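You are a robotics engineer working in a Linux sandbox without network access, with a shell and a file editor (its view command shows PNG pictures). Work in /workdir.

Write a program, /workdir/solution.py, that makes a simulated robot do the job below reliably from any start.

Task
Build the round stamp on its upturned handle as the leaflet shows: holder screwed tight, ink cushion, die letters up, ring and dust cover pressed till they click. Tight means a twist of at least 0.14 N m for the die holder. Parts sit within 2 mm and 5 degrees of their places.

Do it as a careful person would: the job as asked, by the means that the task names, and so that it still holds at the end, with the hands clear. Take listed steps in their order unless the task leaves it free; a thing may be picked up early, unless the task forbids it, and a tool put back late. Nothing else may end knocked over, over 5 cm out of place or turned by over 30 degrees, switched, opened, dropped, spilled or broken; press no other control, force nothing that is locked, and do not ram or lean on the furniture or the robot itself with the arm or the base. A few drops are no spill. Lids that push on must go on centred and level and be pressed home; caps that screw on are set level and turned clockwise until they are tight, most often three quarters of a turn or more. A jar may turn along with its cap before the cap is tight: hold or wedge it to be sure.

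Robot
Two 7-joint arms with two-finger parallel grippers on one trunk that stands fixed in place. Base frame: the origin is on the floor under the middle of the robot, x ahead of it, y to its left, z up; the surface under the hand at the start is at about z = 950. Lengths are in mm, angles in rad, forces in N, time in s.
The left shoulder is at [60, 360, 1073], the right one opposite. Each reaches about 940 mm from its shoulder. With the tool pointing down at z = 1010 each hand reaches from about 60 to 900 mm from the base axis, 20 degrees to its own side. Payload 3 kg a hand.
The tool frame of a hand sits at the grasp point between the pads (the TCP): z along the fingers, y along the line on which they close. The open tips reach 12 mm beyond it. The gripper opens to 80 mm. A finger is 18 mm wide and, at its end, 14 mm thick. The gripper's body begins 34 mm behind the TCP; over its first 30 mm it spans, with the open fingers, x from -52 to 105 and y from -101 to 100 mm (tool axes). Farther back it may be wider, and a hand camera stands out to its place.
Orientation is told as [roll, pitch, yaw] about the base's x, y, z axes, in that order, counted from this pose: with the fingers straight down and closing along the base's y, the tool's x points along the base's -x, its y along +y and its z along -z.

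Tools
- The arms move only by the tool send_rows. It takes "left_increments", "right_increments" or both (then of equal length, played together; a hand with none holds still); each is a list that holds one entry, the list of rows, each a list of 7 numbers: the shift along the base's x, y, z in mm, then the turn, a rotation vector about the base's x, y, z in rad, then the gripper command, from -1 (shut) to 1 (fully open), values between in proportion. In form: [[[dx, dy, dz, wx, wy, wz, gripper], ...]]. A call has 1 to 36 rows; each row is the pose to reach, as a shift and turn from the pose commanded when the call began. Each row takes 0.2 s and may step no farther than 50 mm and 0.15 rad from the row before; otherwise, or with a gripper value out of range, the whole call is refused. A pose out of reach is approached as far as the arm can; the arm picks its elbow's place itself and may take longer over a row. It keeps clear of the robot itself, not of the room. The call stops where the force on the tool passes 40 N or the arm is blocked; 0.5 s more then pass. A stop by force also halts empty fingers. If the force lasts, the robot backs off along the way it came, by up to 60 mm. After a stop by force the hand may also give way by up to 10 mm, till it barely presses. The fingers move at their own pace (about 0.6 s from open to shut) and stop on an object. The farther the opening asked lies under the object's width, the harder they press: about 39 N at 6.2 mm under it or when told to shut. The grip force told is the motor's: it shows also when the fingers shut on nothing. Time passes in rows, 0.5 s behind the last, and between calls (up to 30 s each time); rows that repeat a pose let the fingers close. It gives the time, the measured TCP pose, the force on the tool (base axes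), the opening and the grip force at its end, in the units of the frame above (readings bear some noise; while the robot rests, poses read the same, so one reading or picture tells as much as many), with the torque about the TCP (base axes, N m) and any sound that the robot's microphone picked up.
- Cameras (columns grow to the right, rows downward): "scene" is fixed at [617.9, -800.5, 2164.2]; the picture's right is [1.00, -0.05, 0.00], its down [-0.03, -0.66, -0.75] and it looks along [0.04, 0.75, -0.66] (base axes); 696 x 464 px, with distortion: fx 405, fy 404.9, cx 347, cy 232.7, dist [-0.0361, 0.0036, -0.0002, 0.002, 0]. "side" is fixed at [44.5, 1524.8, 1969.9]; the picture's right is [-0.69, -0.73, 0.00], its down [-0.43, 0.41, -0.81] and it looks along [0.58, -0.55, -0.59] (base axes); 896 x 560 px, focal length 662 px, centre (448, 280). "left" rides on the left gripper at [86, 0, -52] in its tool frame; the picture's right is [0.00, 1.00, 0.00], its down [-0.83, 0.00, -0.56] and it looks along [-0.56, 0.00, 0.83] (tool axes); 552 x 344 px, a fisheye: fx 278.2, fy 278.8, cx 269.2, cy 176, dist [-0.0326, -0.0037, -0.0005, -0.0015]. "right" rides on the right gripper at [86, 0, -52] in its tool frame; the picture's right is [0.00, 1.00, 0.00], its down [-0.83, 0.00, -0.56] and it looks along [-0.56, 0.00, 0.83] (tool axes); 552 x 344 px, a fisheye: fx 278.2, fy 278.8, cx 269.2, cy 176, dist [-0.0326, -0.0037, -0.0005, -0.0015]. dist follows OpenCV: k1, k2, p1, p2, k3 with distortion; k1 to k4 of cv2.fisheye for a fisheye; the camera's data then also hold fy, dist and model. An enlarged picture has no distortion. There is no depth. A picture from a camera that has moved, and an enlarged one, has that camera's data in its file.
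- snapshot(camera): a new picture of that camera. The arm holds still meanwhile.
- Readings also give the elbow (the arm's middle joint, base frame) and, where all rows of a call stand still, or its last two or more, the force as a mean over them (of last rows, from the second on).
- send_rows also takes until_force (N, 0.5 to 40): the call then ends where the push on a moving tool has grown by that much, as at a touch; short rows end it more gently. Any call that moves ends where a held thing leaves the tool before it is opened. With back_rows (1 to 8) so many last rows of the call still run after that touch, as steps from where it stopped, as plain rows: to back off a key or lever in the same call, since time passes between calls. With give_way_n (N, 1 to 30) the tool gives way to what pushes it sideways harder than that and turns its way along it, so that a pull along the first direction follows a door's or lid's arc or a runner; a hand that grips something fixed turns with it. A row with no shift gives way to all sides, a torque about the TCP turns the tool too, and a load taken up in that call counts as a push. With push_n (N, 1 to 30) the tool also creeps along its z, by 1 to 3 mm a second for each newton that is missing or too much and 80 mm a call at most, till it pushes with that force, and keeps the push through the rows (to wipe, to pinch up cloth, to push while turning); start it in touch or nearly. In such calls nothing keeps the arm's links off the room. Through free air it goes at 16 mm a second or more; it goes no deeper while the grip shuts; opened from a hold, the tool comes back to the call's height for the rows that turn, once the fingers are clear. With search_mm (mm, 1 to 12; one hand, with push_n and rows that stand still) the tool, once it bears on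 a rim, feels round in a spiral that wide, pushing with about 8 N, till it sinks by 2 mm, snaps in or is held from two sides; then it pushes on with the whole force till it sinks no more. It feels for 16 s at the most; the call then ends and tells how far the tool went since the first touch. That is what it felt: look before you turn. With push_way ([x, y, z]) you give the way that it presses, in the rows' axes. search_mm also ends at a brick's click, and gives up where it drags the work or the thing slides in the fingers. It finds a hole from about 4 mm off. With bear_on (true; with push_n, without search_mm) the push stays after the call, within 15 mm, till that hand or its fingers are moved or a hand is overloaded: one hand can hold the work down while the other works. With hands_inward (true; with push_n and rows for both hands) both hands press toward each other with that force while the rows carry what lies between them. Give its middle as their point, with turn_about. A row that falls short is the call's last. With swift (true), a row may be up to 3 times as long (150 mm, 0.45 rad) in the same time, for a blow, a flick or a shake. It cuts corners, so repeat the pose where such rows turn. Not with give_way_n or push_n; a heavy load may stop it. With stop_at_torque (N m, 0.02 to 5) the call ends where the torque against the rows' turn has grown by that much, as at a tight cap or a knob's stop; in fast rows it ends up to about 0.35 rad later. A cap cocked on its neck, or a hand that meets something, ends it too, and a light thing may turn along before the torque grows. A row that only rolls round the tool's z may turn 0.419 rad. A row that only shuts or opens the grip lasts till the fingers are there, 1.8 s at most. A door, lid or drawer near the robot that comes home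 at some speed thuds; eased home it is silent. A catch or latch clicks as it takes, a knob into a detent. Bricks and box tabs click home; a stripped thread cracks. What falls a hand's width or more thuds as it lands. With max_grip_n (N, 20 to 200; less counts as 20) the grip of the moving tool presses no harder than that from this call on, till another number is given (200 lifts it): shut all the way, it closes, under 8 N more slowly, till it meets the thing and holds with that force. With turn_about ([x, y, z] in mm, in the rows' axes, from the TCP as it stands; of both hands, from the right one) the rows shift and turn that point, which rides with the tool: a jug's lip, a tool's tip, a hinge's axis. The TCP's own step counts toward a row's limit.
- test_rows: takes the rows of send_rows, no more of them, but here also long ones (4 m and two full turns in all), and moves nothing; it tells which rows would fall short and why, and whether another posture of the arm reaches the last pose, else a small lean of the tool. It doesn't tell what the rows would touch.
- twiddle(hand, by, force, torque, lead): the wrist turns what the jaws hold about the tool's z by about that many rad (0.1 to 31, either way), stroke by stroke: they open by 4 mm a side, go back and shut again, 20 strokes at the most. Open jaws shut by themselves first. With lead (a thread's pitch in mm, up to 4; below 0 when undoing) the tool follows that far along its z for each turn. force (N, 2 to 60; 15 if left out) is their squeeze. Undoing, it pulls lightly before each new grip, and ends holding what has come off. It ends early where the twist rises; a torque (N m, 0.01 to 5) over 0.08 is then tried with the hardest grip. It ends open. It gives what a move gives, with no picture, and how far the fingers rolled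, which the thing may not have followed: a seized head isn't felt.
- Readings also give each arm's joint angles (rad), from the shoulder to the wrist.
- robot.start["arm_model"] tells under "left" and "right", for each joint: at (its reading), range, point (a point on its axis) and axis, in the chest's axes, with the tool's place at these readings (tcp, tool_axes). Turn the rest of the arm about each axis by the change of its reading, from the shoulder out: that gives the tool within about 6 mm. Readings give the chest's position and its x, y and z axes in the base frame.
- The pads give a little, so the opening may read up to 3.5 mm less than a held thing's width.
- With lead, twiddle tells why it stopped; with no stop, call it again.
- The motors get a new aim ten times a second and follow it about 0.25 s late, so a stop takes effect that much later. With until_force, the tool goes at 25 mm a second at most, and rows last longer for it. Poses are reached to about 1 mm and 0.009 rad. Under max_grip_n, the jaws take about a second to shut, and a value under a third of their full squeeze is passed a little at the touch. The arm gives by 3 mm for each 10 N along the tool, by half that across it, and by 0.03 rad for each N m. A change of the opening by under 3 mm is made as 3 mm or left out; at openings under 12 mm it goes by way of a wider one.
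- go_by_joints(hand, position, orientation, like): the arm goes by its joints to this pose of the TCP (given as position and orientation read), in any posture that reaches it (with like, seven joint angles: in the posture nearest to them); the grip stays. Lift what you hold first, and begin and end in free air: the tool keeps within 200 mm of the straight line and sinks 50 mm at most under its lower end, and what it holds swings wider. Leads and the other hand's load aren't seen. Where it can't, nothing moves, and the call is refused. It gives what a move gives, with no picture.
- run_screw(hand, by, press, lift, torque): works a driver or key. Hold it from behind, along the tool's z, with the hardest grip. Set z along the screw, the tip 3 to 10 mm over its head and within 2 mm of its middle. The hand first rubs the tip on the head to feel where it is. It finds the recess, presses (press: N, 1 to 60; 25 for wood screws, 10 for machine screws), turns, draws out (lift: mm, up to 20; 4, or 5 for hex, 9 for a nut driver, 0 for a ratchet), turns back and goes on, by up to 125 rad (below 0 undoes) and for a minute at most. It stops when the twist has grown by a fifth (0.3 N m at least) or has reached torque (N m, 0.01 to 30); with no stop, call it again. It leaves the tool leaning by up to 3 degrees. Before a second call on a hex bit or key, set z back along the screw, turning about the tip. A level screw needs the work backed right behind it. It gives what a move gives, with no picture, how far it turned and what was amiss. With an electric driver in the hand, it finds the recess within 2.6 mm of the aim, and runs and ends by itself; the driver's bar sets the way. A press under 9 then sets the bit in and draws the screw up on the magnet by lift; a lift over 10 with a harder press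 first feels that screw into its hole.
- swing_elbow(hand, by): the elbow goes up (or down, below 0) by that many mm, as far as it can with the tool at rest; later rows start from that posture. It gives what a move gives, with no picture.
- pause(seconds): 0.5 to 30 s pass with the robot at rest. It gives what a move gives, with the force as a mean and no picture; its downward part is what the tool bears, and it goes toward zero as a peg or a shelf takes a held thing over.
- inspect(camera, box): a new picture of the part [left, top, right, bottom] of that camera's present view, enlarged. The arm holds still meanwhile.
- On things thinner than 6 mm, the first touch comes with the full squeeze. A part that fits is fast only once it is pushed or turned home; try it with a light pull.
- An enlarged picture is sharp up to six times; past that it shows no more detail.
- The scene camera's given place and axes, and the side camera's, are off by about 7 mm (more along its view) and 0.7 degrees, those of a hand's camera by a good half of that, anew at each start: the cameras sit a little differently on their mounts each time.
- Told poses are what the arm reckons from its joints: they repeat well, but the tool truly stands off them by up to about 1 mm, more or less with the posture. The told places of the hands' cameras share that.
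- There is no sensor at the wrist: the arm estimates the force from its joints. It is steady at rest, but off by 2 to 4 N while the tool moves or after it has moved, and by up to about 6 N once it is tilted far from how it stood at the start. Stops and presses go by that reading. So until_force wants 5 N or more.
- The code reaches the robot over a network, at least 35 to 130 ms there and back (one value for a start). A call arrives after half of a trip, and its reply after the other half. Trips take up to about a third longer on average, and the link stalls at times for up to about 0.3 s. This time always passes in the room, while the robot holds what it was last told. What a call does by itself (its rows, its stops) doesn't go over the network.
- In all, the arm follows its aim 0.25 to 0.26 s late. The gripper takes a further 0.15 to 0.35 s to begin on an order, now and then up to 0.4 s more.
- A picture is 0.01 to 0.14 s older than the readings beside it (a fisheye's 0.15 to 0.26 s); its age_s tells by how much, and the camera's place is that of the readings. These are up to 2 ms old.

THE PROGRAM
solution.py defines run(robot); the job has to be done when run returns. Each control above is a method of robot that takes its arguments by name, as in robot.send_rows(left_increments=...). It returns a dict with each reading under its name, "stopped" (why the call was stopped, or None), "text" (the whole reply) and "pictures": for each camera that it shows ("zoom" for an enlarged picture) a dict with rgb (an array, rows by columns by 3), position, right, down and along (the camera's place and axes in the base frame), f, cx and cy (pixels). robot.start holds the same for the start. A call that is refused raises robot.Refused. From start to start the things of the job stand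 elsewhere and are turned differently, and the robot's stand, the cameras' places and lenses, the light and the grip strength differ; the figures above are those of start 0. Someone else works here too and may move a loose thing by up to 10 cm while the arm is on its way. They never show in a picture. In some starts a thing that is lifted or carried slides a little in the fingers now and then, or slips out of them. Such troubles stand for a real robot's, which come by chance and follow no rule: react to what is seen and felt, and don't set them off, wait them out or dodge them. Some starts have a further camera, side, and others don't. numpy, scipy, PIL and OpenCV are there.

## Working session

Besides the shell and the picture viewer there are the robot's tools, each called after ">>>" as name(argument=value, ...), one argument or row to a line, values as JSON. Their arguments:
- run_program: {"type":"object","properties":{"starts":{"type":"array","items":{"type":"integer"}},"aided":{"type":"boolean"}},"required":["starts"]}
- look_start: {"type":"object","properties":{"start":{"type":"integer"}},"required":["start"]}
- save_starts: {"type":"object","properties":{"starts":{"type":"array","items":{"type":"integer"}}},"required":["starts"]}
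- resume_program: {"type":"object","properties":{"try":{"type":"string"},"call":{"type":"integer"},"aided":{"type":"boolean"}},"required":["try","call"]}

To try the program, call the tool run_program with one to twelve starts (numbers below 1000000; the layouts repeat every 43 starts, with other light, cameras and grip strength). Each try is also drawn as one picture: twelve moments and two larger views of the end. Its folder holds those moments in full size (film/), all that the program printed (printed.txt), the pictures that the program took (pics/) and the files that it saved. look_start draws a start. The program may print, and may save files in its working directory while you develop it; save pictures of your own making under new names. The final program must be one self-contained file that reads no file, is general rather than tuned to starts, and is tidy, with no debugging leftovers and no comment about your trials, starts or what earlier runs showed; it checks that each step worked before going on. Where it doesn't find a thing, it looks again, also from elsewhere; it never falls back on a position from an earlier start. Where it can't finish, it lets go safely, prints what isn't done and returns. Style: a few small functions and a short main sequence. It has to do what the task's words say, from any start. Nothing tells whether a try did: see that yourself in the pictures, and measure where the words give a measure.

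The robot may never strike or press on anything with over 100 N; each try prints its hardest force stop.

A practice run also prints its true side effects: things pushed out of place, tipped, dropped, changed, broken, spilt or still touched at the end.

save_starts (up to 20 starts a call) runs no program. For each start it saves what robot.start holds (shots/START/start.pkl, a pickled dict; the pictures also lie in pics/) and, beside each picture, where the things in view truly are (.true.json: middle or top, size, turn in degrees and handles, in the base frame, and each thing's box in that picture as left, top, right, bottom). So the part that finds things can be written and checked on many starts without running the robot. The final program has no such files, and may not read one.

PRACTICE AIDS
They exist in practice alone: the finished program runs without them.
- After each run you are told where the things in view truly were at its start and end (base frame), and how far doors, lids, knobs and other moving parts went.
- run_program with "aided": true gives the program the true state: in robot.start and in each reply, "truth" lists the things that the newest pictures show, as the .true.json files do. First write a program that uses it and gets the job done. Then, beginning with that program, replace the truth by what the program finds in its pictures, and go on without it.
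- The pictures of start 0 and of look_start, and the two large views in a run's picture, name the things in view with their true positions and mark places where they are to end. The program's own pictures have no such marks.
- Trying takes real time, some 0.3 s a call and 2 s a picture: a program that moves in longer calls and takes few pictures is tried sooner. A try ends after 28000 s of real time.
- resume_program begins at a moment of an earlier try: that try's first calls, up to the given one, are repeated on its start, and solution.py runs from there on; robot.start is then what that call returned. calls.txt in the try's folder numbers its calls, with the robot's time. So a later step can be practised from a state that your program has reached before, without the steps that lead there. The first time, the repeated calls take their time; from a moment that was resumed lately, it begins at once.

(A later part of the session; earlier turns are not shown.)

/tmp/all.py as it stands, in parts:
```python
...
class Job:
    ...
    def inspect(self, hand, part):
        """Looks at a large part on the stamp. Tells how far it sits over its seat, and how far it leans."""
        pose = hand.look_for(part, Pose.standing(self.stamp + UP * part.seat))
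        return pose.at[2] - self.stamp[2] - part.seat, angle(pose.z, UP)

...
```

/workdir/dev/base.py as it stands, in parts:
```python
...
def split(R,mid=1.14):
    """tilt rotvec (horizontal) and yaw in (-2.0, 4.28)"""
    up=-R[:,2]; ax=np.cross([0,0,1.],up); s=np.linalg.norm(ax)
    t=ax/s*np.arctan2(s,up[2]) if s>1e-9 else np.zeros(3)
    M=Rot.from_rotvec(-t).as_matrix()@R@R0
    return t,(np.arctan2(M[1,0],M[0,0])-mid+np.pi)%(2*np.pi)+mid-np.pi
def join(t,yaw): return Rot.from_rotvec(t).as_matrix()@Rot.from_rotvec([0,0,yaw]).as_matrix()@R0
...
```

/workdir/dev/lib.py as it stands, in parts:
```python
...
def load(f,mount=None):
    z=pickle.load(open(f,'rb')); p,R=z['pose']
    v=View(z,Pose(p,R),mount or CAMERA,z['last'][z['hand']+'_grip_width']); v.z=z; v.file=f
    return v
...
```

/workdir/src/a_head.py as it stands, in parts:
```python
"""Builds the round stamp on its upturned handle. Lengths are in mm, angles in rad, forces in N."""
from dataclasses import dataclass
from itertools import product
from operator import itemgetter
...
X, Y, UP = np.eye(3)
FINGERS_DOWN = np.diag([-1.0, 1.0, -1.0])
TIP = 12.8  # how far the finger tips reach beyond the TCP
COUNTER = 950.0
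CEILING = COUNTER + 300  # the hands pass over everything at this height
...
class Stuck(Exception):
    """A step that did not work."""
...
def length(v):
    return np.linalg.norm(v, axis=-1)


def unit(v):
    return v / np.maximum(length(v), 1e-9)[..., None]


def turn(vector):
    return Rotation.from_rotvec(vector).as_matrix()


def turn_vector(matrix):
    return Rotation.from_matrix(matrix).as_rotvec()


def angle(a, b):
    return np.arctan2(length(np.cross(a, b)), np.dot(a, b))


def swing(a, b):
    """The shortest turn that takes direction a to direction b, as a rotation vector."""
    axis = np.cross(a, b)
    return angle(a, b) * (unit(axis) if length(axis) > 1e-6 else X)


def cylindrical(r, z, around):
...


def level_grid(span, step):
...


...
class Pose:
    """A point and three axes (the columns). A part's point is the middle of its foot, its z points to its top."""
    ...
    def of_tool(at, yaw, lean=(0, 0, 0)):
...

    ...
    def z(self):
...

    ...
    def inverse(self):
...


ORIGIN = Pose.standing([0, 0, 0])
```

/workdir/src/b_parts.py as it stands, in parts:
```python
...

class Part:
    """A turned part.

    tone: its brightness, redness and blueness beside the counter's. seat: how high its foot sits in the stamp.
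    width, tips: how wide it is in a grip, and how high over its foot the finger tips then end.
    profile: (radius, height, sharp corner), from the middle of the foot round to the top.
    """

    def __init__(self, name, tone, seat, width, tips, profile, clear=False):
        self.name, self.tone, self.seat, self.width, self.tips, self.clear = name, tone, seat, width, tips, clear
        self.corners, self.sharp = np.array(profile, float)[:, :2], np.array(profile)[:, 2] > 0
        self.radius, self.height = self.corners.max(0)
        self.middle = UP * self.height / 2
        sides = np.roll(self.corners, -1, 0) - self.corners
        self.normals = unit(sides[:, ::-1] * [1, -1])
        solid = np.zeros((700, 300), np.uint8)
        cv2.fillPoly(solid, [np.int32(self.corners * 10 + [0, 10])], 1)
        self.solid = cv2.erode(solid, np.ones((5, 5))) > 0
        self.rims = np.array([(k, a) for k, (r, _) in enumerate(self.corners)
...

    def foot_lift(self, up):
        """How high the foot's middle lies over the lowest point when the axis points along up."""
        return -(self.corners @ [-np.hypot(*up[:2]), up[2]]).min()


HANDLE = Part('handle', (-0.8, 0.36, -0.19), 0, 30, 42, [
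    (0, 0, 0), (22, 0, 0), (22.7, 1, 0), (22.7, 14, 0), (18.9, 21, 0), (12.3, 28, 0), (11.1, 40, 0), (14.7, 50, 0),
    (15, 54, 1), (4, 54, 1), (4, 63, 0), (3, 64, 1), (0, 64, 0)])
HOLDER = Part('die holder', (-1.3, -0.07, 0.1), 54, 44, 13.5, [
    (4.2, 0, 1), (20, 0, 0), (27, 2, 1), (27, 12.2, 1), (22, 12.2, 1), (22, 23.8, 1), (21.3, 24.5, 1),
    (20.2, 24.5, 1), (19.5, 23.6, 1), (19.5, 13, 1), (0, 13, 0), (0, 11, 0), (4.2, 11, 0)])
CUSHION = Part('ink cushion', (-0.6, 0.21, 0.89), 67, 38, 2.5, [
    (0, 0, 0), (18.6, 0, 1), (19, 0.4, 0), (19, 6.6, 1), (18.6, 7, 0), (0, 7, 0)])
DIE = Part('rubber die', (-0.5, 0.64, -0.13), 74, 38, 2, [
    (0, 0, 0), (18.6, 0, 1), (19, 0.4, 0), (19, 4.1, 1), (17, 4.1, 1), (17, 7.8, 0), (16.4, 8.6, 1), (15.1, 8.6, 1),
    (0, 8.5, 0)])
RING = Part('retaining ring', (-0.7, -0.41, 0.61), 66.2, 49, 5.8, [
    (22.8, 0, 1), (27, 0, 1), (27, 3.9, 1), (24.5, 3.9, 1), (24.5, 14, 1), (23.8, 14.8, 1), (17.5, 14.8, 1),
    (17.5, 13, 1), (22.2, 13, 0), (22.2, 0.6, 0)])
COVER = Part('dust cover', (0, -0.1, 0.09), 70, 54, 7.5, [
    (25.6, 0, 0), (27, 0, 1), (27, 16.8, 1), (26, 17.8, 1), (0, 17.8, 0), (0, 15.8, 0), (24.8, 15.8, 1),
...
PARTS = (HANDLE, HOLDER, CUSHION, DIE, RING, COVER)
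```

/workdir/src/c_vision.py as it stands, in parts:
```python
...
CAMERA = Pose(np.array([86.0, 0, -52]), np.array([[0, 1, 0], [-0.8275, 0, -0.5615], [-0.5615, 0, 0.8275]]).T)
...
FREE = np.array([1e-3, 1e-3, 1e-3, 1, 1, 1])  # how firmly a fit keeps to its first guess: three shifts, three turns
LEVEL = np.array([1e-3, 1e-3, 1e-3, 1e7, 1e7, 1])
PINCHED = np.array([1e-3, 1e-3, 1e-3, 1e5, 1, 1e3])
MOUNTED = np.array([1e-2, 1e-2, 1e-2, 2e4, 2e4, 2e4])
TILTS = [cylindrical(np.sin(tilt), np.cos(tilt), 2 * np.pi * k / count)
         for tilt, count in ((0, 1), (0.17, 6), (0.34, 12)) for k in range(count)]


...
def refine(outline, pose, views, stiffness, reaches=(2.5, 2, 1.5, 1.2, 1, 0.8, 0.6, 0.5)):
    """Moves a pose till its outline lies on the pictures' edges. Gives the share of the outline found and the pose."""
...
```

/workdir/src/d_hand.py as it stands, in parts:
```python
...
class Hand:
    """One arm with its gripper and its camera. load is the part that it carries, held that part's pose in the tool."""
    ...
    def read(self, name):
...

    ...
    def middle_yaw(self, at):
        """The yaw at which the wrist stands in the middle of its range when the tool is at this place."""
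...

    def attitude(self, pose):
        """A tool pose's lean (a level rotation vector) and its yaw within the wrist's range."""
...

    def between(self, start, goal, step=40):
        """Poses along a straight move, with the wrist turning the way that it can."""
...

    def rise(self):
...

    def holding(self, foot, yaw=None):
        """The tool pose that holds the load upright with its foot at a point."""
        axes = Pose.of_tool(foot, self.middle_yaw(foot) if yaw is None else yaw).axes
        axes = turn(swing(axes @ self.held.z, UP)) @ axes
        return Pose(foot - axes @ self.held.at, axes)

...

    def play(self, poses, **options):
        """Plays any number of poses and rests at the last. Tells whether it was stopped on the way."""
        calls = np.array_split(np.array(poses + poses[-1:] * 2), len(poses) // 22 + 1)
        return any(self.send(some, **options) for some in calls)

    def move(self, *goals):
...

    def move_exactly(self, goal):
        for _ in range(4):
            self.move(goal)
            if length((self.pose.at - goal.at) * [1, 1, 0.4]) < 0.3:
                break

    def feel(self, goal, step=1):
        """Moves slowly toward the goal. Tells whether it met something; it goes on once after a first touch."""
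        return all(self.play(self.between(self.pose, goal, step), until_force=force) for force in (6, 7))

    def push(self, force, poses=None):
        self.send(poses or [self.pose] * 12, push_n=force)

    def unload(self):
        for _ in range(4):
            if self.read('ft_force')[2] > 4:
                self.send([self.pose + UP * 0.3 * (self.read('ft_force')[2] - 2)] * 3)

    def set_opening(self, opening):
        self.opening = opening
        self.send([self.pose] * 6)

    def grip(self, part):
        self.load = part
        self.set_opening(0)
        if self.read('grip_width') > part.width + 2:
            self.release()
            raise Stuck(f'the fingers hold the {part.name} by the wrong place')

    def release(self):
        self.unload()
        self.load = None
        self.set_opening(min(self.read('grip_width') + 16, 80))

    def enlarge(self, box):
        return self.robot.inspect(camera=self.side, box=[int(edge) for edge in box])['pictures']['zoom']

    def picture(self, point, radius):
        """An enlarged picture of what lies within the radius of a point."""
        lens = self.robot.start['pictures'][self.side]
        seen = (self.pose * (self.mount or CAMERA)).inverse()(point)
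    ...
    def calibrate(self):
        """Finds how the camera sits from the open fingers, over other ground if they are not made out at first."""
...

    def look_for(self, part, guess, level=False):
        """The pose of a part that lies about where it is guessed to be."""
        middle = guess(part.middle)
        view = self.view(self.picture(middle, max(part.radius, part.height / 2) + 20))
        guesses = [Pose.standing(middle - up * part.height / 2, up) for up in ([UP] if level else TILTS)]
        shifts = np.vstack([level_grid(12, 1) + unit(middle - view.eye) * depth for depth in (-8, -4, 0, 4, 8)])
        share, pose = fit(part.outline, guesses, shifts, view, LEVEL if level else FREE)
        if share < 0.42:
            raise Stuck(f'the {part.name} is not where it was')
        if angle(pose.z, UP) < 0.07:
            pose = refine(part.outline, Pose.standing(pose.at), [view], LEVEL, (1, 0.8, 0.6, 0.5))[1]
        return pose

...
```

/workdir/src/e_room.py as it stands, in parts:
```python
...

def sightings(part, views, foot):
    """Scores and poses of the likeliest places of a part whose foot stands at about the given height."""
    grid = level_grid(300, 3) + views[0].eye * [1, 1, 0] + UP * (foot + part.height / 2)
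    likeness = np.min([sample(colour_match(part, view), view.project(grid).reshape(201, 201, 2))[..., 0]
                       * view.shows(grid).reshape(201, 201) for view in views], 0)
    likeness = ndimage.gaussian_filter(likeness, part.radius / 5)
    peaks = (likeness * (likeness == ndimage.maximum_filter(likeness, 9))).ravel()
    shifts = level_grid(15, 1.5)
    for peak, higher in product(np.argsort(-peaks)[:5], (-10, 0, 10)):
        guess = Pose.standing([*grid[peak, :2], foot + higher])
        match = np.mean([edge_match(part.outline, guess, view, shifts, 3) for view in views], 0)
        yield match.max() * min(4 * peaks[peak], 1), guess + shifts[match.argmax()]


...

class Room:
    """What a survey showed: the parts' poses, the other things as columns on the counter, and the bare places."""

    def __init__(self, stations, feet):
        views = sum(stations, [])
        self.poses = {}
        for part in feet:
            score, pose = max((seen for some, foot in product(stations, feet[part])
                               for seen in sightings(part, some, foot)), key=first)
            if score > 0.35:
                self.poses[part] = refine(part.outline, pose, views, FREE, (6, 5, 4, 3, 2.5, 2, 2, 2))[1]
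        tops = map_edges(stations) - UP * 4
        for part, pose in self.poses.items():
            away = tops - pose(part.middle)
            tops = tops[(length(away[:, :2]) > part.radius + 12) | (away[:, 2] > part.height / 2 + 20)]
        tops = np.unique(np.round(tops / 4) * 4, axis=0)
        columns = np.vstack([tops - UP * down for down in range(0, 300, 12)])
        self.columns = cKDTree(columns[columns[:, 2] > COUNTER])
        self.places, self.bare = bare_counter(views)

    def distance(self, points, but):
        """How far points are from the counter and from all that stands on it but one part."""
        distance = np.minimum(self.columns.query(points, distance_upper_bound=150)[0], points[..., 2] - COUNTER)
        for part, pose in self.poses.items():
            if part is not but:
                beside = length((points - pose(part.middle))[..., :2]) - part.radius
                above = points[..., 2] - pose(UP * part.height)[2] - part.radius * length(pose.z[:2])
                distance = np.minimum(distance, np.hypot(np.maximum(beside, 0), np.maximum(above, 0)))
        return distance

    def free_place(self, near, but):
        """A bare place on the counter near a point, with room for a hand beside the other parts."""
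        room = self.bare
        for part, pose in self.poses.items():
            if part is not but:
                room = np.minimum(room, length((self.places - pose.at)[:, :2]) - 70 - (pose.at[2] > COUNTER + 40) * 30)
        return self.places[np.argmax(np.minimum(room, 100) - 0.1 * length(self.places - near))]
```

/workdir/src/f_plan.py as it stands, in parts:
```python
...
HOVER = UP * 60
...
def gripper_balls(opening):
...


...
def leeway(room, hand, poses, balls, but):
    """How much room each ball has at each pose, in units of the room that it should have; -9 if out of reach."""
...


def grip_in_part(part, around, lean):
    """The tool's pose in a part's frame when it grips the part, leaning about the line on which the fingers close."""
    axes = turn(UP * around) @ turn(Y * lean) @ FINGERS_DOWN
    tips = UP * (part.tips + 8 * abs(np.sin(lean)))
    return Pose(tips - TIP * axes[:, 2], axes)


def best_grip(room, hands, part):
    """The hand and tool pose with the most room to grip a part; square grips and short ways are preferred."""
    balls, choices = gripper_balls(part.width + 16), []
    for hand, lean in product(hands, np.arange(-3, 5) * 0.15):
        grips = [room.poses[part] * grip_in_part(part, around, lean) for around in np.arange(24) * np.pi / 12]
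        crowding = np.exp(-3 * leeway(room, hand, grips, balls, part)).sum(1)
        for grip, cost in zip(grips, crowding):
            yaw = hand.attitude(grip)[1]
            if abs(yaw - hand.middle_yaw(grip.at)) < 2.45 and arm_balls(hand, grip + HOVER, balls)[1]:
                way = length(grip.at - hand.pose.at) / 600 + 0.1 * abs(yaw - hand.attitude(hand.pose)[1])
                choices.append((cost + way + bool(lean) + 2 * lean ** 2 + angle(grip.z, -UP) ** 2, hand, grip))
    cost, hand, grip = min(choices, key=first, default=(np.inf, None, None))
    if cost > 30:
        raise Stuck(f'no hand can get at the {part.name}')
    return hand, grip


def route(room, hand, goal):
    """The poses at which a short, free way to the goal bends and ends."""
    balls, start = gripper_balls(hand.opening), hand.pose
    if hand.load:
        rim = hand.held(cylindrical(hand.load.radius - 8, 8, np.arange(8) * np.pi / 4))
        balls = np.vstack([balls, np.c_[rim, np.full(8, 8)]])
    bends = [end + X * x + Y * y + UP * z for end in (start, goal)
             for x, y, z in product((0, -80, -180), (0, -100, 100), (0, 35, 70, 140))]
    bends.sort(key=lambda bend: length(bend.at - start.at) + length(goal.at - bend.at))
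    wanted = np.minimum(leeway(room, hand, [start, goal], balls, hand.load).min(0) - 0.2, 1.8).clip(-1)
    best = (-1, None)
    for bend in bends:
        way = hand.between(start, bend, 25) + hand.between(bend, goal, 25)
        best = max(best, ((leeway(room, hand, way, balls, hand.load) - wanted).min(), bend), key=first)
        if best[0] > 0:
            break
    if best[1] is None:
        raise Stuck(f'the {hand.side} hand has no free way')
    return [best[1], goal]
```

```bash
cd /workdir && cp -r src src_v1 && python3 - <<'EOF'
import re
def sub(f, a, b, n=1):
    s=open(f).read(); assert s.count(a)>=1,(f,a); open(f,'w').write(s.replace(a,b) if n==0 else s.replace(a,b,n))
# ---- parts
f='src/b_parts.py'
sub(f,'''class Part:
    """A turned part.

    tone: its brightness, redness and blueness beside the counter's. seat: how high its foot sits in the stamp.
    width, tips: how wide it is in a grip, and how high over its foot the finger tips then end.
    profile: (radius, height, sharp corner), from the middle of the foot round to the top.
    """

    def __init__(self, name, tone, seat, width, tips, profile, clear=False):
        self.name, self.tone, self.seat, self.width, self.tips, self.clear = name, tone, seat, width, tips, clear
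''','''UPRIGHT = np.array([cylindrical(np.sin(tilt), np.cos(tilt), 2 * np.pi * k / count)
                    for tilt, count in ((0, 1), (0.17, 6), (0.34, 12)) for k in range(count)])
TOPPLED = cylindrical(0.98, -0.19, np.arange(16) * np.pi / 8)


class Part:
    """A turned part.

    tone: its brightness, redness and blueness beside the counter's.
    lands, seat: how high over the stamp's foot its own foot is when it is set on, and when it is home.
    width, tips: how wide it is in a grip from the top, and how high over its foot the finger tips then end.
    profile: (radius, height, sharp corner), from the middle of the foot round to the top.
    fallen: the ways that its axis may point after a fall.
    """

    def __init__(self, name, tone, lands, seat, width, tips, profile, fallen=-UPRIGHT, soft=False, clear=False):
        self.name, self.tone, self.lands, self.seat, self.width, self.tips = name, tone, lands, seat, width, tips
        self.fallen, self.soft, self.clear = fallen, soft, clear
''')
sub(f,'''    def foot_lift(self, up):
        """How high the foot's middle lies over the lowest point when the axis points along up."""
        return -(self.corners @ [-np.hypot(*up[:2]), up[2]]).min()
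''','''    def resting(self, place, up=UP):
        """The part's pose when it rests on a place with its axis along up."""
        lift = -(self.corners @ [-length(up[:2]), up[2]]).min()
        return Pose.standing(place + UP * lift - up * [1, 1, 0] * self.height / 2, up)
''')
sub(f,"(-0.8, 0.36, -0.19), 0, 30, 42,","(-0.8, 0.36, -0.19), 0, 0, 30, 42,")
sub(f,"(3, 64, 1), (0, 64, 0)])","(3, 64, 1), (0, 64, 0)], fallen=TOPPLED)")
sub(f,"(-1.3, -0.07, 0.1), 54,","(-1.3, -0.07, 0.1), 59, 54,")
sub(f,"(-0.6, 0.21, 0.89), 67,","(-0.6, 0.21, 0.89), 76, 67,")
sub(f,"(18.6, 7, 0), (0, 7, 0)])","(18.6, 7, 0), (0, 7, 0)], fallen=UPRIGHT, soft=True)")
sub(f,"(-0.5, 0.64, -0.13), 74,","(-0.5, 0.64, -0.13), 76.5, 74,")
sub(f,"    (0, 8.5, 0)])","    (0, 8.5, 0)], soft=True)")
sub(f,"(-0.7, -0.41, 0.61), 66.2,","(-0.7, -0.41, 0.61), 67.5, 66.2,")
sub(f,"(0, -0.1, 0.09), 70,","(0, -0.1, 0.09), 71.5, 70,")
f='src/c_vision.py'
sub(f,'''TILTS = [cylindrical(np.sin(tilt), np.cos(tilt), 2 * np.pi * k / count)
         for tilt, count in ((0, 1), (0.17, 6), (0.34, 12)) for k in range(count)]
''','')
# ---- room
f='src/e_room.py'
sub(f,'''def sightings(part, views, foot):
    """Scores and poses of the likeliest places of a part whose foot stands at about the given height."""''','''def sightings(part, views, foot, ups):
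    """Scores and poses of the likeliest places of a part that rests at about a height, its axis along one of ups."""''')
sub(f,'''    for peak, higher in product(np.argsort(-peaks)[:5], (-10, 0, 10)):
        guess = Pose.standing([*grid[peak, :2], foot + higher])
''','''    for peak, higher, up in product(np.argsort(-peaks)[:5], (-10, 0, 10), ups):
        guess = part.resting(np.r_[grid[peak, :2], foot + higher], up)
''')
sub(f,'''    def __init__(self, stations, feet):
        views = sum(stations, [])
        self.poses = {}
        for part in feet:
            score, pose = max((seen for some, foot in product(stations, feet[part])
                               for seen in sightings(part, some, foot)), key=first)
''','''    def __init__(self, stations, sought):
        """sought: for each part, the heights at which it may rest, each with the ways that its axis may point."""
        views = sum(stations, [])
        self.poses = {}
        for part in sought:
            score, pose = max((seen for some, rest in product(stations, sought[part])
                               for seen in sightings(part, some, *rest)), key=first)
''')
sub(f,'''            tops = tops[(length(away[:, :2]) > part.radius + 12) | (away[:, 2] > part.height / 2 + 20)]
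''','''            wide, high = extent(part, pose)
            tops = tops[(length(away[:, :2]) > wide + 12) | (away[:, 2] > high + 20)]
''')
sub(f,'''                beside = length((points - pose(part.middle))[..., :2]) - part.radius
                above = points[..., 2] - pose(UP * part.height)[2] - part.radius * length(pose.z[:2])
                distance = np.minimum(distance, np.hypot(np.maximum(beside, 0), np.maximum(above, 0)))
''','''                away, (wide, high) = points - pose(part.middle), extent(part, pose)
                gap = np.hypot(np.maximum(length(away[..., :2]) - wide, 0), np.maximum(away[..., 2] - high, 0))
                distance = np.minimum(distance, gap)
''')
sub(f,'''class Room:''','''def extent(part, pose):
    """How far a part reaches sideways and upward from its middle."""
    lying, standing = length(pose.z[:2]), abs(pose.z[2])
    return part.radius * standing + part.height / 2 * lying, part.radius * lying + part.height / 2 * standing


class Room:''')
sub(f,'''    def free_place(self, near, but):''','''    def free_place(self, near):''')
sub(f,'''            if part is not but:
                room = np.minimum(room, length((self.places - pose.at)[:, :2]) - 70 - (pose.at[2] > COUNTER + 40) * 30)
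''','''            room = np.minimum(room, length((self.places - pose.at)[:, :2]) - 70 - 30 * (part is HANDLE))
''')
sub(f,"for part, pose in self.poses.items():\n            room =","for part, pose in self.poses.items():\n            room =")
# ---- plan
f='src/f_plan.py'
sub(f,'''def grip_in_part(part, around, lean):
    """The tool's pose in a part's frame when it grips the part, leaning about the line on which the fingers close."""
    axes = turn(UP * around) @ turn(Y * lean) @ FINGERS_DOWN
    tips = UP * (part.tips + 8 * abs(np.sin(lean)))
    return Pose(tips - TIP * axes[:, 2], axes)
''','''def grips(part, pose, lean=0.0, fallen=False):
    """The tool poses all round a part that grip it, leaning about the line on which the fingers close.

    A fallen disc is gripped from its foot, the toppled handle across its knob.
    """
    if not fallen:
        height, beyond = part.tips + 8 * abs(np.sin(lean)), 0
    elif part is HANDLE:
        height, beyond, lean = 8, 9, lean - np.pi / 2
    else:
        height, beyond, lean = min(part.height - 2.5, 11) - 8 * abs(np.sin(lean)), 0, lean + np.pi
    turns = [turn(UP * around) @ turn(Y * lean) @ FINGERS_DOWN for around in np.arange(24) * np.pi / 12]
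    return [pose * Pose(UP * height + (beyond - TIP) * axes[:, 2], axes) for axes in turns]


def grip_width(part, pose):
    return part.width if pose.z[2] > 0.5 else 2 * part.radius
''')
sub(f,'''    balls, choices = gripper_balls(part.width + 16), []
    for hand, lean in product(hands, np.arange(-3, 5) * 0.15):
        grips = [room.poses[part] * grip_in_part(part, around, lean) for around in np.arange(24) * np.pi / 12]
        crowding = np.exp(-3 * leeway(room, hand, grips, balls, part)).sum(1)
        for grip, cost in zip(grips, crowding):
''','''    pose, choices = room.poses[part], []
    balls = gripper_balls(grip_width(part, pose) + 16)
    for hand, lean in product(hands, np.arange(-3, 5) * 0.15):
        round_about = grips(part, pose, lean, pose.z[2] < 0.5)
        crowding = np.exp(-3 * leeway(room, hand, round_about, balls, part)).sum(1)
        for grip, cost in zip(round_about, crowding):
''')
sub(f,'''        rim = hand.held(cylindrical(hand.load.radius - 8, 8, np.arange(8) * np.pi / 4))
        balls = np.vstack([balls, np.c_[rim, np.full(8, 8)]])
''','''        for height in (8, hand.load.height - 8):
            rim = hand.held(cylindrical(hand.load.radius - 8, height, np.arange(8) * np.pi / 4))
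            balls = np.vstack([balls, np.c_[rim, np.full(8, 8)]])
''')
sub(f,"for height in (8, hand.load.height - 8):","for height in (8, max(hand.load.height - 8, 8)):")
# ---- hand
f='src/d_hand.py'
s=open(f).read()
a=s.index("    def holding(self"); b=s.index("    def play(self")
s=s[:a]+'''    def rolled(self, by, step=0.4):
        """Poses along a turn round the tool's own axis, anticlockwise as seen from behind."""
        here = self.pose
        return [here * Pose(np.zeros(3), turn(-UP * a)) for a in np.linspace(0, by, int(abs(by) / step) + 2)[1:]]

    def level(self, at):
        """The tool pose that points inward, level, with the camera below."""
        return Pose.of_tool(at, -self.outward[1] * np.pi / 2, -self.outward[1] * X * np.pi / 2)

    def holding(self, place, yaw=None):
        """The tool pose that rests the load on a place: upright if it is held by its top, else as it is held."""
        axes = Pose.of_tool(place, self.middle_yaw(place) if yaw is None else yaw).axes
        if self.held.z[2] < -0.5:
            axes = turn(swing(axes @ self.held.z, UP)) @ axes
        return Pose(self.load.resting(place, axes @ self.held.z).at - axes @ self.held.at, axes)

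    def send(self, poses, **options):
        """Plays the poses as rows. Tells why the call was stopped, if it was."""
        here = self.pose
        rows = [np.r_[pose.at - here.at, turn_vector(pose.axes @ here.axes.T), self.opening / 40 - 1].tolist()
                for pose in poses]
        try:
            self.reading = self.robot.send_rows(**{f'{self.side}_increments': [rows]}, **options)
        except self.robot.Refused as refusal:
            raise Stuck(f'the {self.side} hand refused a move: {refusal}') from None
        self.clicked |= bool(re.search('heard.*(snap|click)', self.reading['text']))
        if self.load and self.read('grip_width') < self.load.width - 9:
            part, self.load = self.load, None
            raise Stuck(f'the {part.name} is not in the fingers')
        return self.reading['stopped']

'''+s[b:]
a=s.index("    def move_exactly"); b=s.index("    def enlarge(self")
s=s[:a]+'''    def move_exactly(self, goal):
        for _ in range(3):
            self.move(goal)
            if length((self.pose.at - goal.at) * [1, 1, 0.4]) < 0.4:
                break

    def draw_back(self, by):
        self.move(self.pose + -by * self.pose.z)

    def feel(self, goal, step=1.5):
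        """Moves slowly toward the goal. Tells whether it met something; it goes on once after a first touch."""
        return all(self.play(self.between(self.pose, goal, step), until_force=force) for force in (6, 7))

    def push(self, force, poses):
        return self.send(poses, push_n=force, push_way=[0, 0, -1])

    def unload(self):
        for _ in range(4):
            if self.read('ft_force')[2] > 5:
                self.send([self.pose + UP * 0.33 * (self.read('ft_force')[2] - 1)] * 2)

    def set_opening(self, opening):
        self.opening = opening
        self.send([self.pose] * 5)

    def shut_on(self, part, width):
        self.set_opening(0)
        if not width - 9 < self.read('grip_width') < width + 2:
            self.set_opening(width + 16)
            raise Stuck(f'the fingers did not get a proper hold of the {part.name}')

    def pick(self, part, pose, grip, width):
        """From a hand's breadth before a grip, closes in on a part and takes hold of it."""
        if self.feel(grip, 3) and length(self.pose.at - grip.at) > 2.5:
            raise Stuck(f'the fingers met something beside the {part.name}')
        self.move_exactly(grip)
        self.shut_on(part, width)
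        self.load, self.held = part, grip.inverse() * pose

    def release(self):
        self.unload()
        self.load = None
        self.set_opening(min(self.read('grip_width') + 16, 80))

'''+s[b:]
a=s.index("    def look_for(self")
s=s[:a]+'''    def look_for(self, part, guess, *rests):
        """The pose of a part that is about where it is guessed to be; rests are ways that it may lie if not level."""
        middle = guess(part.middle)
        view = self.view(self.picture(middle, max(part.radius, part.height / 2) + 20))
        shifts = np.vstack([level_grid(12, 1) + unit(middle - view.eye) * depth for depth in (-8, -4, 0, 4, 8)])
        fits = [fit(part.outline, [part.centred(middle, up) for up in ups], shifts, view, FREE if rests else LEVEL)
                for ups in rests or [[UP]]]
        share, pose = max(fits, key=first)
        level = refine(part.outline, part.centred(pose(part.middle), UP * np.sign(pose.z[2])), [view], LEVEL)
        share, pose = max((share - 0.03, pose), level, key=first)
        if share < part.least_share:
            raise Stuck(f'the {part.name} is not where it was')
        return pose

    def check_hold(self):
        """Sees how the load really sits in the fingers, which squash it if it is soft."""
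        part, middle = self.load, self.held(self.load.middle)
        view = self.view(self.picture(self.pose(middle), max(part.radius, part.height / 2) + 14), ORIGIN)
        squash = np.clip((view.opening + 1.3) / part.width, 0.95, 1) if part.soft else 1

        def outline(eye):
            points, directions, weights = part.outline(eye)
            return points * [1, squash, 1], directions, weights

        tilts = np.arctan2(*self.held.z[::2]) + np.arange(-3, 4) * 0.13
        guesses = [Pose(middle * [1, 0, 1], turn(Y * tilt)) * Pose.standing(-part.middle) for tilt in tilts]
        share, held = fit(outline, guesses, level_grid(9, 0.75)[:, [0, 2, 1]], view, PINCHED)
        if share < part.least_share - 0.1:
            raise Stuck(f'the {part.name} is not made out in the fingers')
        self.held = held


'''
open(f,'w').write(s)
sub('src/a_head.py','from dataclasses import dataclass\n','import re\nfrom dataclasses import dataclass\n')
sub('src/b_parts.py',"self.fallen, self.soft, self.clear = fallen, soft, clear\n","self.fallen, self.soft, self.clear = fallen, soft, clear\n        self.least_share = 0.5 if clear else 0.62  # how much of its outline a close picture has to show\n")
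sub('src/b_parts.py','''    def resting(self''','''    def centred(self, middle, up):
        return Pose.standing(middle - up * self.height / 2, up)

    def resting(self''')
EOF
cat > src/g_job.py <<'EOF'
# ---------------------------------------------------------------- moving about and handling parts

STATIONS = {'right': ((380, 100), (600, 120)), 'left': ((400, 170), (600, 210))}  # ahead and outward


class Bench:
    """The hands, the room and the stamp so far: the parts that are built in, and where its foot stands."""

    def __init__(self, robot):
        self.hands = [Hand(robot, 'right'), Hand(robot, 'left')]
        self.room, self.stamp, self.built, self.handled, self.surveys = None, None, [], set(), 0

    @property
    def top(self):
        """The uppermost of the hard parts that are built in."""
        return [part for part in self.built if not part.soft][-1]

    def other(self, hand):
        return self.hands[hand is self.hands[0]]

    def where(self, part):
        if part not in self.room.poses:
            raise Stuck(f'the {part.name} is nowhere to be seen')
        return self.room.poses[part]

    def note_stamp(self, foot):
        self.stamp = foot
        self.room.poses.update({part: Pose.standing(foot + UP * part.seat) for part in self.built})

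    def on_stamp(self, part):
        pose = self.room.poses.get(part)
        return pose and length((pose.at - self.stamp - UP * part.seat) / [8, 8, 15]) < 1

    def park(self, hand):
        if length(hand.pose.at - hand.home.at) > 20:
            hand.move(*(route(self.room, hand, hand.home) if self.room else [hand.rise(), hand.home]))

    def travel(self, hand, goal):
        self.park(self.other(hand))
        hand.move(*route(self.room, hand, goal))

    def photograph(self, hand):
        """Four views from the corners of each of a hand's stations, which lie elsewhere in each survey."""
        stations, aside = [], cylindrical(30 * bool(self.surveys), 0, 2.4 * self.surveys)
        for ahead, out in STATIONS[hand.side]:
            stations.append([])
            for x, y in ((0, 0), (0, 60), (60, 60), (60, 0)):
                at = X * (ahead + x) + hand.outward * (out + y) + UP * (CEILING + 20) + aside
                hand.move(Pose.of_tool(at, np.pi, -0.55 * Y))
                if not hand.mount:
                    hand.calibrate()
                stations[-1].append(hand.view(hand.enlarge([40, 0, 500, 344])))
        hand.move(hand.home)
        return stations

    def survey(self, part):
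        """Finds the loose parts, the stamp and all else on the counter. part is the one whose turn it is."""
        for hand in self.hands:
            hand.opening = 80
            self.park(hand)
        stations = [station for hand in self.hands for station in self.photograph(hand)]
        self.surveys += 1
        sought = {loose: [(COUNTER + 10, [UP])] for loose in PARTS if loose not in self.built}
        if part in self.handled:
            sought[part].append((COUNTER + part.seat + 5, [UP]) if self.built else (COUNTER + 10, TOPPLED))
        if self.built:
            sought[self.top] = [(COUNTER + self.top.seat, [UP])]
        self.room = Room(stations, sought)
        if self.built:
            self.note_stamp(self.stamp if self.on_stamp(part) else np.r_[self.where(self.top).at[:2], COUNTER])

    def line_up(self, part):
        """Brings a hand over a loose part and looks at it closely. Gives that hand and its grip."""
        rests = [UPRIGHT, part.fallen] if part in self.handled else [UPRIGHT]
        self.where(part)
        hand, grip = best_grip(self.room, self.hands, part)
        for _ in range(4):
            hand.opening = grip_width(part, self.where(part)) + 16
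            self.travel(hand, grip + HOVER)
            looked = hand.pose
            self.room.poses[part] = hand.look_for(part, self.where(part), *rests)
            hand, grip = best_grip(self.room, self.hands, part)
            if length((grip + HOVER).at - looked.at) < 25 and length(turn_vector(grip.axes @ looked.axes.T)) < 0.45:
                return hand, grip
        raise Stuck(f'no steady view of the {part.name}')

    def take(self, part):
        """Picks up a part. Gives the hand that then holds it by its top."""
        hand, grip = self.line_up(part)
        pose = self.where(part)
        self.handled.add(part)
        hand.opening = grip_width(part, pose) + 16
        hand.move(grip + UP * 33)
        hand.pick(part, pose, grip, grip_width(part, pose))
        del self.room.poses[part]
        hand.move(grip + UP * 45)
        return hand if pose.z[2] > 0.5 else self.hand_over(hand)

    def hand_over(self, giver):
        """Passes a fallen part to the other hand, which takes it by its top with crossed fingers."""
        taker, part = self.other(giver), giver.load
        places = [np.array([x, 0, COUNTER + z]) for z in (190, 230, 270, 310) for x in (430, 380)]
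        place = max(places, key=lambda at: min(1.5, *(
            leeway(self.room, hand, [hand.level(at)], gripper_balls(80), part).min() for hand in self.hands)))
        self.travel(giver, giver.level(place))
        giver.check_hold()
        pose = giver.pose * giver.held
        grip = min(grips(part, pose), key=lambda grip: 5 * abs(grip.axes[:, 1] @ giver.pose.axes[:, 1])
                   + abs(taker.attitude(grip)[1] - taker.middle_yaw(place)))
        taker.opening = part.width + 16
        taker.move(*route(self.room, taker, grip + -100 * grip.z), grip + -33 * grip.z)
        taker.pick(part, pose, grip, part.width)
        giver.release()
        giver.draw_back(80)
        return taker

    def put_down(self, hand, near):
        part, place = hand.load, self.room.free_place(near)
        self.travel(hand, hand.holding(place + UP * 35))
        with suppress(Stuck):
            hand.check_hold()
        hand.move(hand.holding(place + UP * 12))
        hand.feel(hand.holding(place - UP * 12))
        self.room.poses[part] = hand.pose * hand.held
        hand.release()
        hand.draw_back(60)

    def visit(self, part):
        """Brings the nearer hand over a hard part on the stamp and sees where that is. Gives the hand and its pose."""
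        hand = min(self.hands, key=lambda hand: length(hand.pose.at - self.stamp))
        guess = Pose.standing(self.stamp + UP * part.seat)
        self.travel(hand, Pose.of_tool(guess(UP * (part.height + 55)), hand.middle_yaw(guess.at)))
        pose = hand.look_for(part, guess)
        self.note_stamp(np.r_[pose.at[:2], self.stamp[2]])
        return hand, pose

    def back_off(self):
        """Draws the hands clear and sets down what they carry."""
        for hand in sorted(self.hands, key=lambda hand: bool(hand.load)):
            if hand.load and not self.other(hand).load:
                self.put_down(hand, hand.pose.at * [1, 1, 0] + UP * COUNTER)
            elif hand.pose.at[2] < CEILING:
                hand.release()
                hand.draw_back(50)


# ---------------------------------------------------------------- the steps

SWEEP = 2.35  # how far the wrist turns to either side of its middle
THREAD = 4 * 2 * np.pi


def stand_handle(bench):
    """Stands the handle where a hand can turn round it."""
    hand = bench.take(HANDLE)
    bench.put_down(hand, np.array([350, -50, COUNTER]))
    bench.note_stamp(hand.look_for(HANDLE, bench.where(HANDLE)).at)


def lower_on(bench, hand):
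    """Looks at the load and at the stamp, and lowers the one on the other. Tells whether it went on."""
    part, top = hand.load, bench.top
    above = UP * (max(done.seat + done.height for done in bench.built) + 14)
    over = hand.holding(bench.stamp + above)
    bench.travel(hand, over + -55 * unit(over.axes[:, 0] * [1, 1, 0]))
    hand.check_hold()
    if part.soft and angle(hand.held.z, -UP) > 0.12:
        raise Stuck(f'the {part.name} sits askew in the fingers')
    bench.note_stamp(hand.look_for(top, bench.where(top)).at - UP * top.seat)
    hand.move_exactly(hand.holding(bench.stamp + above))
    hand.feel(hand.holding(bench.stamp + UP * (part.lands - 3)))
    if (hand.pose * hand.held).at[2] < bench.stamp[2] + part.lands + 1.8:
        return True
    hand.move(hand.holding(bench.stamp + above))
    return False


def set_on(bench, part):
    """Sets a part on the stamp. The holder gets a first turn, so that its thread takes."""
    hand = bench.take(part)
    if not any(lower_on(bench, hand) for _ in range(3)):
        raise Stuck(f'the {part.name} does not go on the stamp')
    foot = (hand.pose * hand.held).at
    if part is HOLDER:
        hand.push(15, [hand.holding(foot, hand.middle_yaw(foot) - max(by, 0)) for by in np.arange(-5, 13) * 0.13])
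    bench.note_stamp(np.r_[foot[:2], bench.stamp[2]])
    hand.release()
    hand.draw_back(30)


def wring(hand):
    """Turns on under the firmest push that the arm keeps up, which holds the handle on the counter meanwhile."""
    firm = 0
    for _ in range(11):
        deeper = np.clip(0.4 * (36 - hand.read('ft_force')[2]), -1, 2.5)
        if hand.send([pose + -UP * deeper for pose in hand.rolled(-0.39, 0.1)]):
            return False
        firm += hand.read('ft_force')[2] > 34.5
        if firm == 3:
            return True
    return False


def tighten(bench):
    """Screws the holder down stroke by stroke, pushing so that the handle stays, and then wrings it tight."""
    hand, pose = bench.visit(HOLDER)
    at, yaw = pose(UP * (HOLDER.tips + TIP + 0.5)), hand.middle_yaw(pose.at) + SWEEP
    hand.set_opening(HOLDER.width + 16)
    turned, sunk, tight = 0, 0, False
    while not tight and turned < 2.5 * THREAD:
        hand.play(hand.rolled(yaw - hand.attitude(hand.pose)[1]))
        if hand.feel(Pose.of_tool(at, yaw), 4) and hand.pose.at[2] > at[2] + 2:
            raise Stuck('the fingers met something beside the die holder')
        hand.shut_on(HOLDER, HOLDER.width)
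        hand.push(30, [hand.pose] * 6)
        height = hand.pose.at[2]
        if turned > 1.1 * THREAD and sunk < 0.7:
            tight = wring(hand)
        else:
            hand.push(30, hand.rolled(-2 * SWEEP))
        turned, sunk = turned + 2 * SWEEP, height - hand.pose.at[2]
        hand.release()
        at = hand.pose.at + UP * 0.6
        bench.note_stamp(np.r_[at[:2], bench.stamp[2]])
        hand.move(hand.pose + UP * 3)
    hand.draw_back(30)
    if not tight or bench.visit(HOLDER)[1].at[2] > bench.stamp[2] + HOLDER.seat + 1.6:
        raise Stuck('the die holder is not screwed home')


def press(bench, part):
    """Presses a part home with the finger tips: a soft one lightly in its middle, a hard one till it clicks."""
    hand, _ = bench.visit(HOLDER if part.soft else part)
    hand.opening = 0 if part.soft else 38
    top = bench.stamp + UP * (part.seat + part.height + TIP)
    for yaw in hand.middle_yaw(top) + np.array([0, np.pi / 2]):
        hand.move(Pose.of_tool(top + UP * 20, yaw))
        hand.feel(Pose.of_tool(top - UP * 4, yaw))
        if not part.soft:
            hand.push(30, [hand.pose] * 10)
            hand.unload()
        proud = hand.pose.at[2] - top[2]
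        hand.draw_back(30)
        if -2.5 < proud < 1.5 and (part.soft or any(hand.clicked for hand in bench.hands)):
            return
    raise Stuck(f'the {part.name} is not home')


def build_in(bench, part):
    if part is HANDLE:
        return stand_handle(bench)
    if not bench.on_stamp(part):
        set_on(bench, part)
    return tighten(bench) if part is HOLDER else press(bench, part)


def accomplish(bench, part):
    """Builds a part in. After any trouble it backs off, looks over the whole counter and tries again."""
    for hand in bench.hands:
        hand.clicked = False
    for attempt in range(7):
        try:
            if attempt or not bench.room:
                bench.back_off()
                bench.survey(part)
            build_in(bench, part)
            bench.built.append(part)
            bench.note_stamp(bench.stamp)
            return True
        except Stuck as trouble:
            print(f'{trouble}; looking again')
    return False


def run(robot):
    bench = Bench(robot)
    if not all(accomplish(bench, part) for part in PARTS):
        print('Not built in:', ', '.join(part.name for part in PARTS if part not in bench.built))
        with suppress(Stuck):
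            bench.back_off()
    for hand in bench.hands:
        with suppress(Stuck):
            bench.park(hand)
EOF
sed -i 's/^from dataclasses import dataclass/from contextlib import suppress\nfrom dataclasses import dataclass/' src/a_head.py
cat > dev/x_log.py <<'EOF'
import pickle, time, functools
np.set_printoptions(precision=2, suppress=True, linewidth=220)
TRUTH = {}
LONG = {'handle': 'stamp handle', 'die holder': 'die holder', 'ink cushion': 'ink cushion', 'rubber die': 'rubber die', 'retaining ring': 'retaining ring', 'dust cover': 'dust cover'}
COUNT = [0]
LAST = {}
_print = print
def log(*a):
    with open('log.txt', 'a') as f: _print(*a, file=f)
def print(*a):
    log('!!', *a); _print(f"{LAST.get('t', 0):.0f}", *a)
def wrap(cls, name, after):
    f = getattr(cls, name) if cls else globals()[name]
    @functools.wraps(f)
    def g(*a, **k):
        try: r = f(*a, **k)
        except Stuck as e:
            after(e, *a, **k); raise
        after(r, *a, **k); return r
    if cls: setattr(cls, name, g)
    else: globals()[name] = g
def _enlarge(self, box):
    rep = self.robot.inspect(camera=self.side, box=[int(e) for e in box])
    for t in rep.get('truth') or []: TRUTH[t['name']] = t
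    LAST['pic'] = rep['pictures']['zoom']; COUNT[0] += 1; LAST['shares'] = []
    return rep['pictures']['zoom']
Hand.enlarge = _enlarge
def keep(h, kind, part, guess, res):
    pic = LAST['pic']; m = h.mount or CAMERA
    pickle.dump(dict(kind=kind, part=part.name, side=h.side, pic={k: pic[k] for k in ('rgb', 'f', 'cx', 'cy')}, at=h.pose.at, axes=h.pose.axes, mount=(m.at, m.axes), opening=float(h.read('grip_width')),
        guess=(guess.at, guess.axes) if guess else None, res=(res.at, res.axes) if isinstance(res, Pose) else None, truth=dict(TRUTH)), open(f'{COUNT[0]:03d}_{kind}_{part.name.split()[-1]}.pkl', 'wb'))
def err(part, pose):
    t = TRUTH.get(LONG[part.name])
    return f"err={pose(part.middle) - t['centre']} ttilt={t['tilt']}" if t else ''
_fit = fit
def fit(*a):
    r = _fit(*a); LAST['shares'].append(r[0]); return r
def T(h): return f"{h.reading['t']:6.1f} {h.side[0]}"
def _look(r, h, part, guess, *rests):
    keep(h, 'look', part, guess, r)
    log(T(h), f'#{COUNT[0]} look', part.name, 'share', np.array(LAST['shares']), r if isinstance(r, Stuck) else f"at={r.at} d={r(part.middle)-guess(part.middle)} tilt={np.degrees(angle(r.z, UP)):.1f} {err(part, r)}")
wrap(Hand, 'look_for', _look)
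def _hold(r, h):
    keep(h, 'hold', h.load, None, h.held)
    log(T(h), f'#{COUNT[0]} hold', h.load.name, 'share', np.array(LAST['shares']), f"off={h.held.at-UP*(TIP+h.load.tips)} z={h.held.z} w={h.read('grip_width')} {err(h.load, h.pose*h.held)}", r or '')
wrap(Hand, 'check_hold', _hold)
def _send(r, h, poses, **o):
    LAST['t'] = h.reading['t']; LAST['n'] = LAST.get('n', 0) + 1
    extra = [l for l in h.reading['text'].split('\n') if l.startswith(('heard', 'out of'))]
    if o or r or extra or h.read('ft_force')[2] > 25:
        log(T(h), '  send', len(poses), *[f'{k[:5]}={v}' for k, v in o.items() if k != 'push_way'], 'p', h.pose.at, f"yaw={h.attitude(h.pose)[1]:.2f}", 'F', h.read('ft_force'), 'Tz', h.read('torque')[2], 'w', h.read('grip_width'),
            'STOP ' + str(h.reading['stopped'] or r)[11:(18 if 'until_force' in o else 140)] if r else '', extra or '')
wrap(Hand, 'send', _send)
wrap(Hand, 'shut_on', lambda r, h, part, w: log(T(h), 'grip', part.name, h.pose.at, 'lean', h.attitude(h.pose)[0][:2], f"yaw={h.attitude(h.pose)[1]:.2f}", 'w', h.read('grip_width'), 'F', h.read('ft_force'), r or ''))
wrap(Hand, 'move_exactly', lambda r, h, goal: length((h.pose.at - goal.at)[:2]) > 0.7 and log(T(h), '  inexact', h.pose.at - goal.at))
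wrap(None, 'lower_on', lambda r, b, h: log(T(h), 'lower', r, h.load and (h.load.lands, (h.pose*h.held).at-b.stamp)))
_Room = Room.__init__
def _room(self, stations, sought):
    pickle.dump(dict(sought={p.name: v for p, v in sought.items()}, truth=dict(TRUTH), stations=[[dict(pic=dict(rgb=np.uint8(np.round(np.exp(v.log) - 20)), f=v.f, cx=v.centre[0], cy=v.centre[1]), at=v.tool.at, axes=v.tool.axes,
        mount=((v.tool.inverse() * v.camera).at, (v.tool.inverse() * v.camera).axes), opening=float(v.opening)) for v in s] for s in stations]), open(f'{COUNT[0]:03d}_survey.pkl', 'wb'))
    _Room(self, stations, sought)
    log(f"{LAST['t']:6.1f} survey", *[f"{p.name.split()[-1]}={v.at.round()}/{np.degrees(angle(v.z, UP)):.0f}" for p, v in self.poses.items()])
Room.__init__ = _room
def rel(h, tag):
    if h.robot.start.get('truth'):
        h.picture(h.pose(UP * 40), 90); a, b = TRUTH['stamp handle'], TRUTH['die holder']
        log(T(h), tag, 'handle', a['centre'], a['yaw'], 'holder', b['centre'], b['yaw'], 'rel', (b['yaw'] - a['yaw']) % 360)
_push = Hand.push
def _p(h, force, poses):
    if force == 15: rel(h, 'before')
    r = _push(h, force, poses)
    if len(poses) == 12: rel(h, 'stroke')
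    return r
Hand.push = _p
wrap(None, 'wring', lambda r, h: rel(h, f'wring {r}'))
_db = Hand.draw_back
def _d(h, by):
    log(T(h), '  back from', h.pose.at); _db(h, by)
Hand.draw_back = _d
wrap(None, 'accomplish', lambda r, b, part: log(f"{LAST['t']:6.1f} == {part.name} {r} stamp {b.stamp}"))
EOF
python3 dev/build.py dev/x_log.py && python3 -m pyflakes solution.py 2>/dev/null | head
```

```text
1102 lines
```

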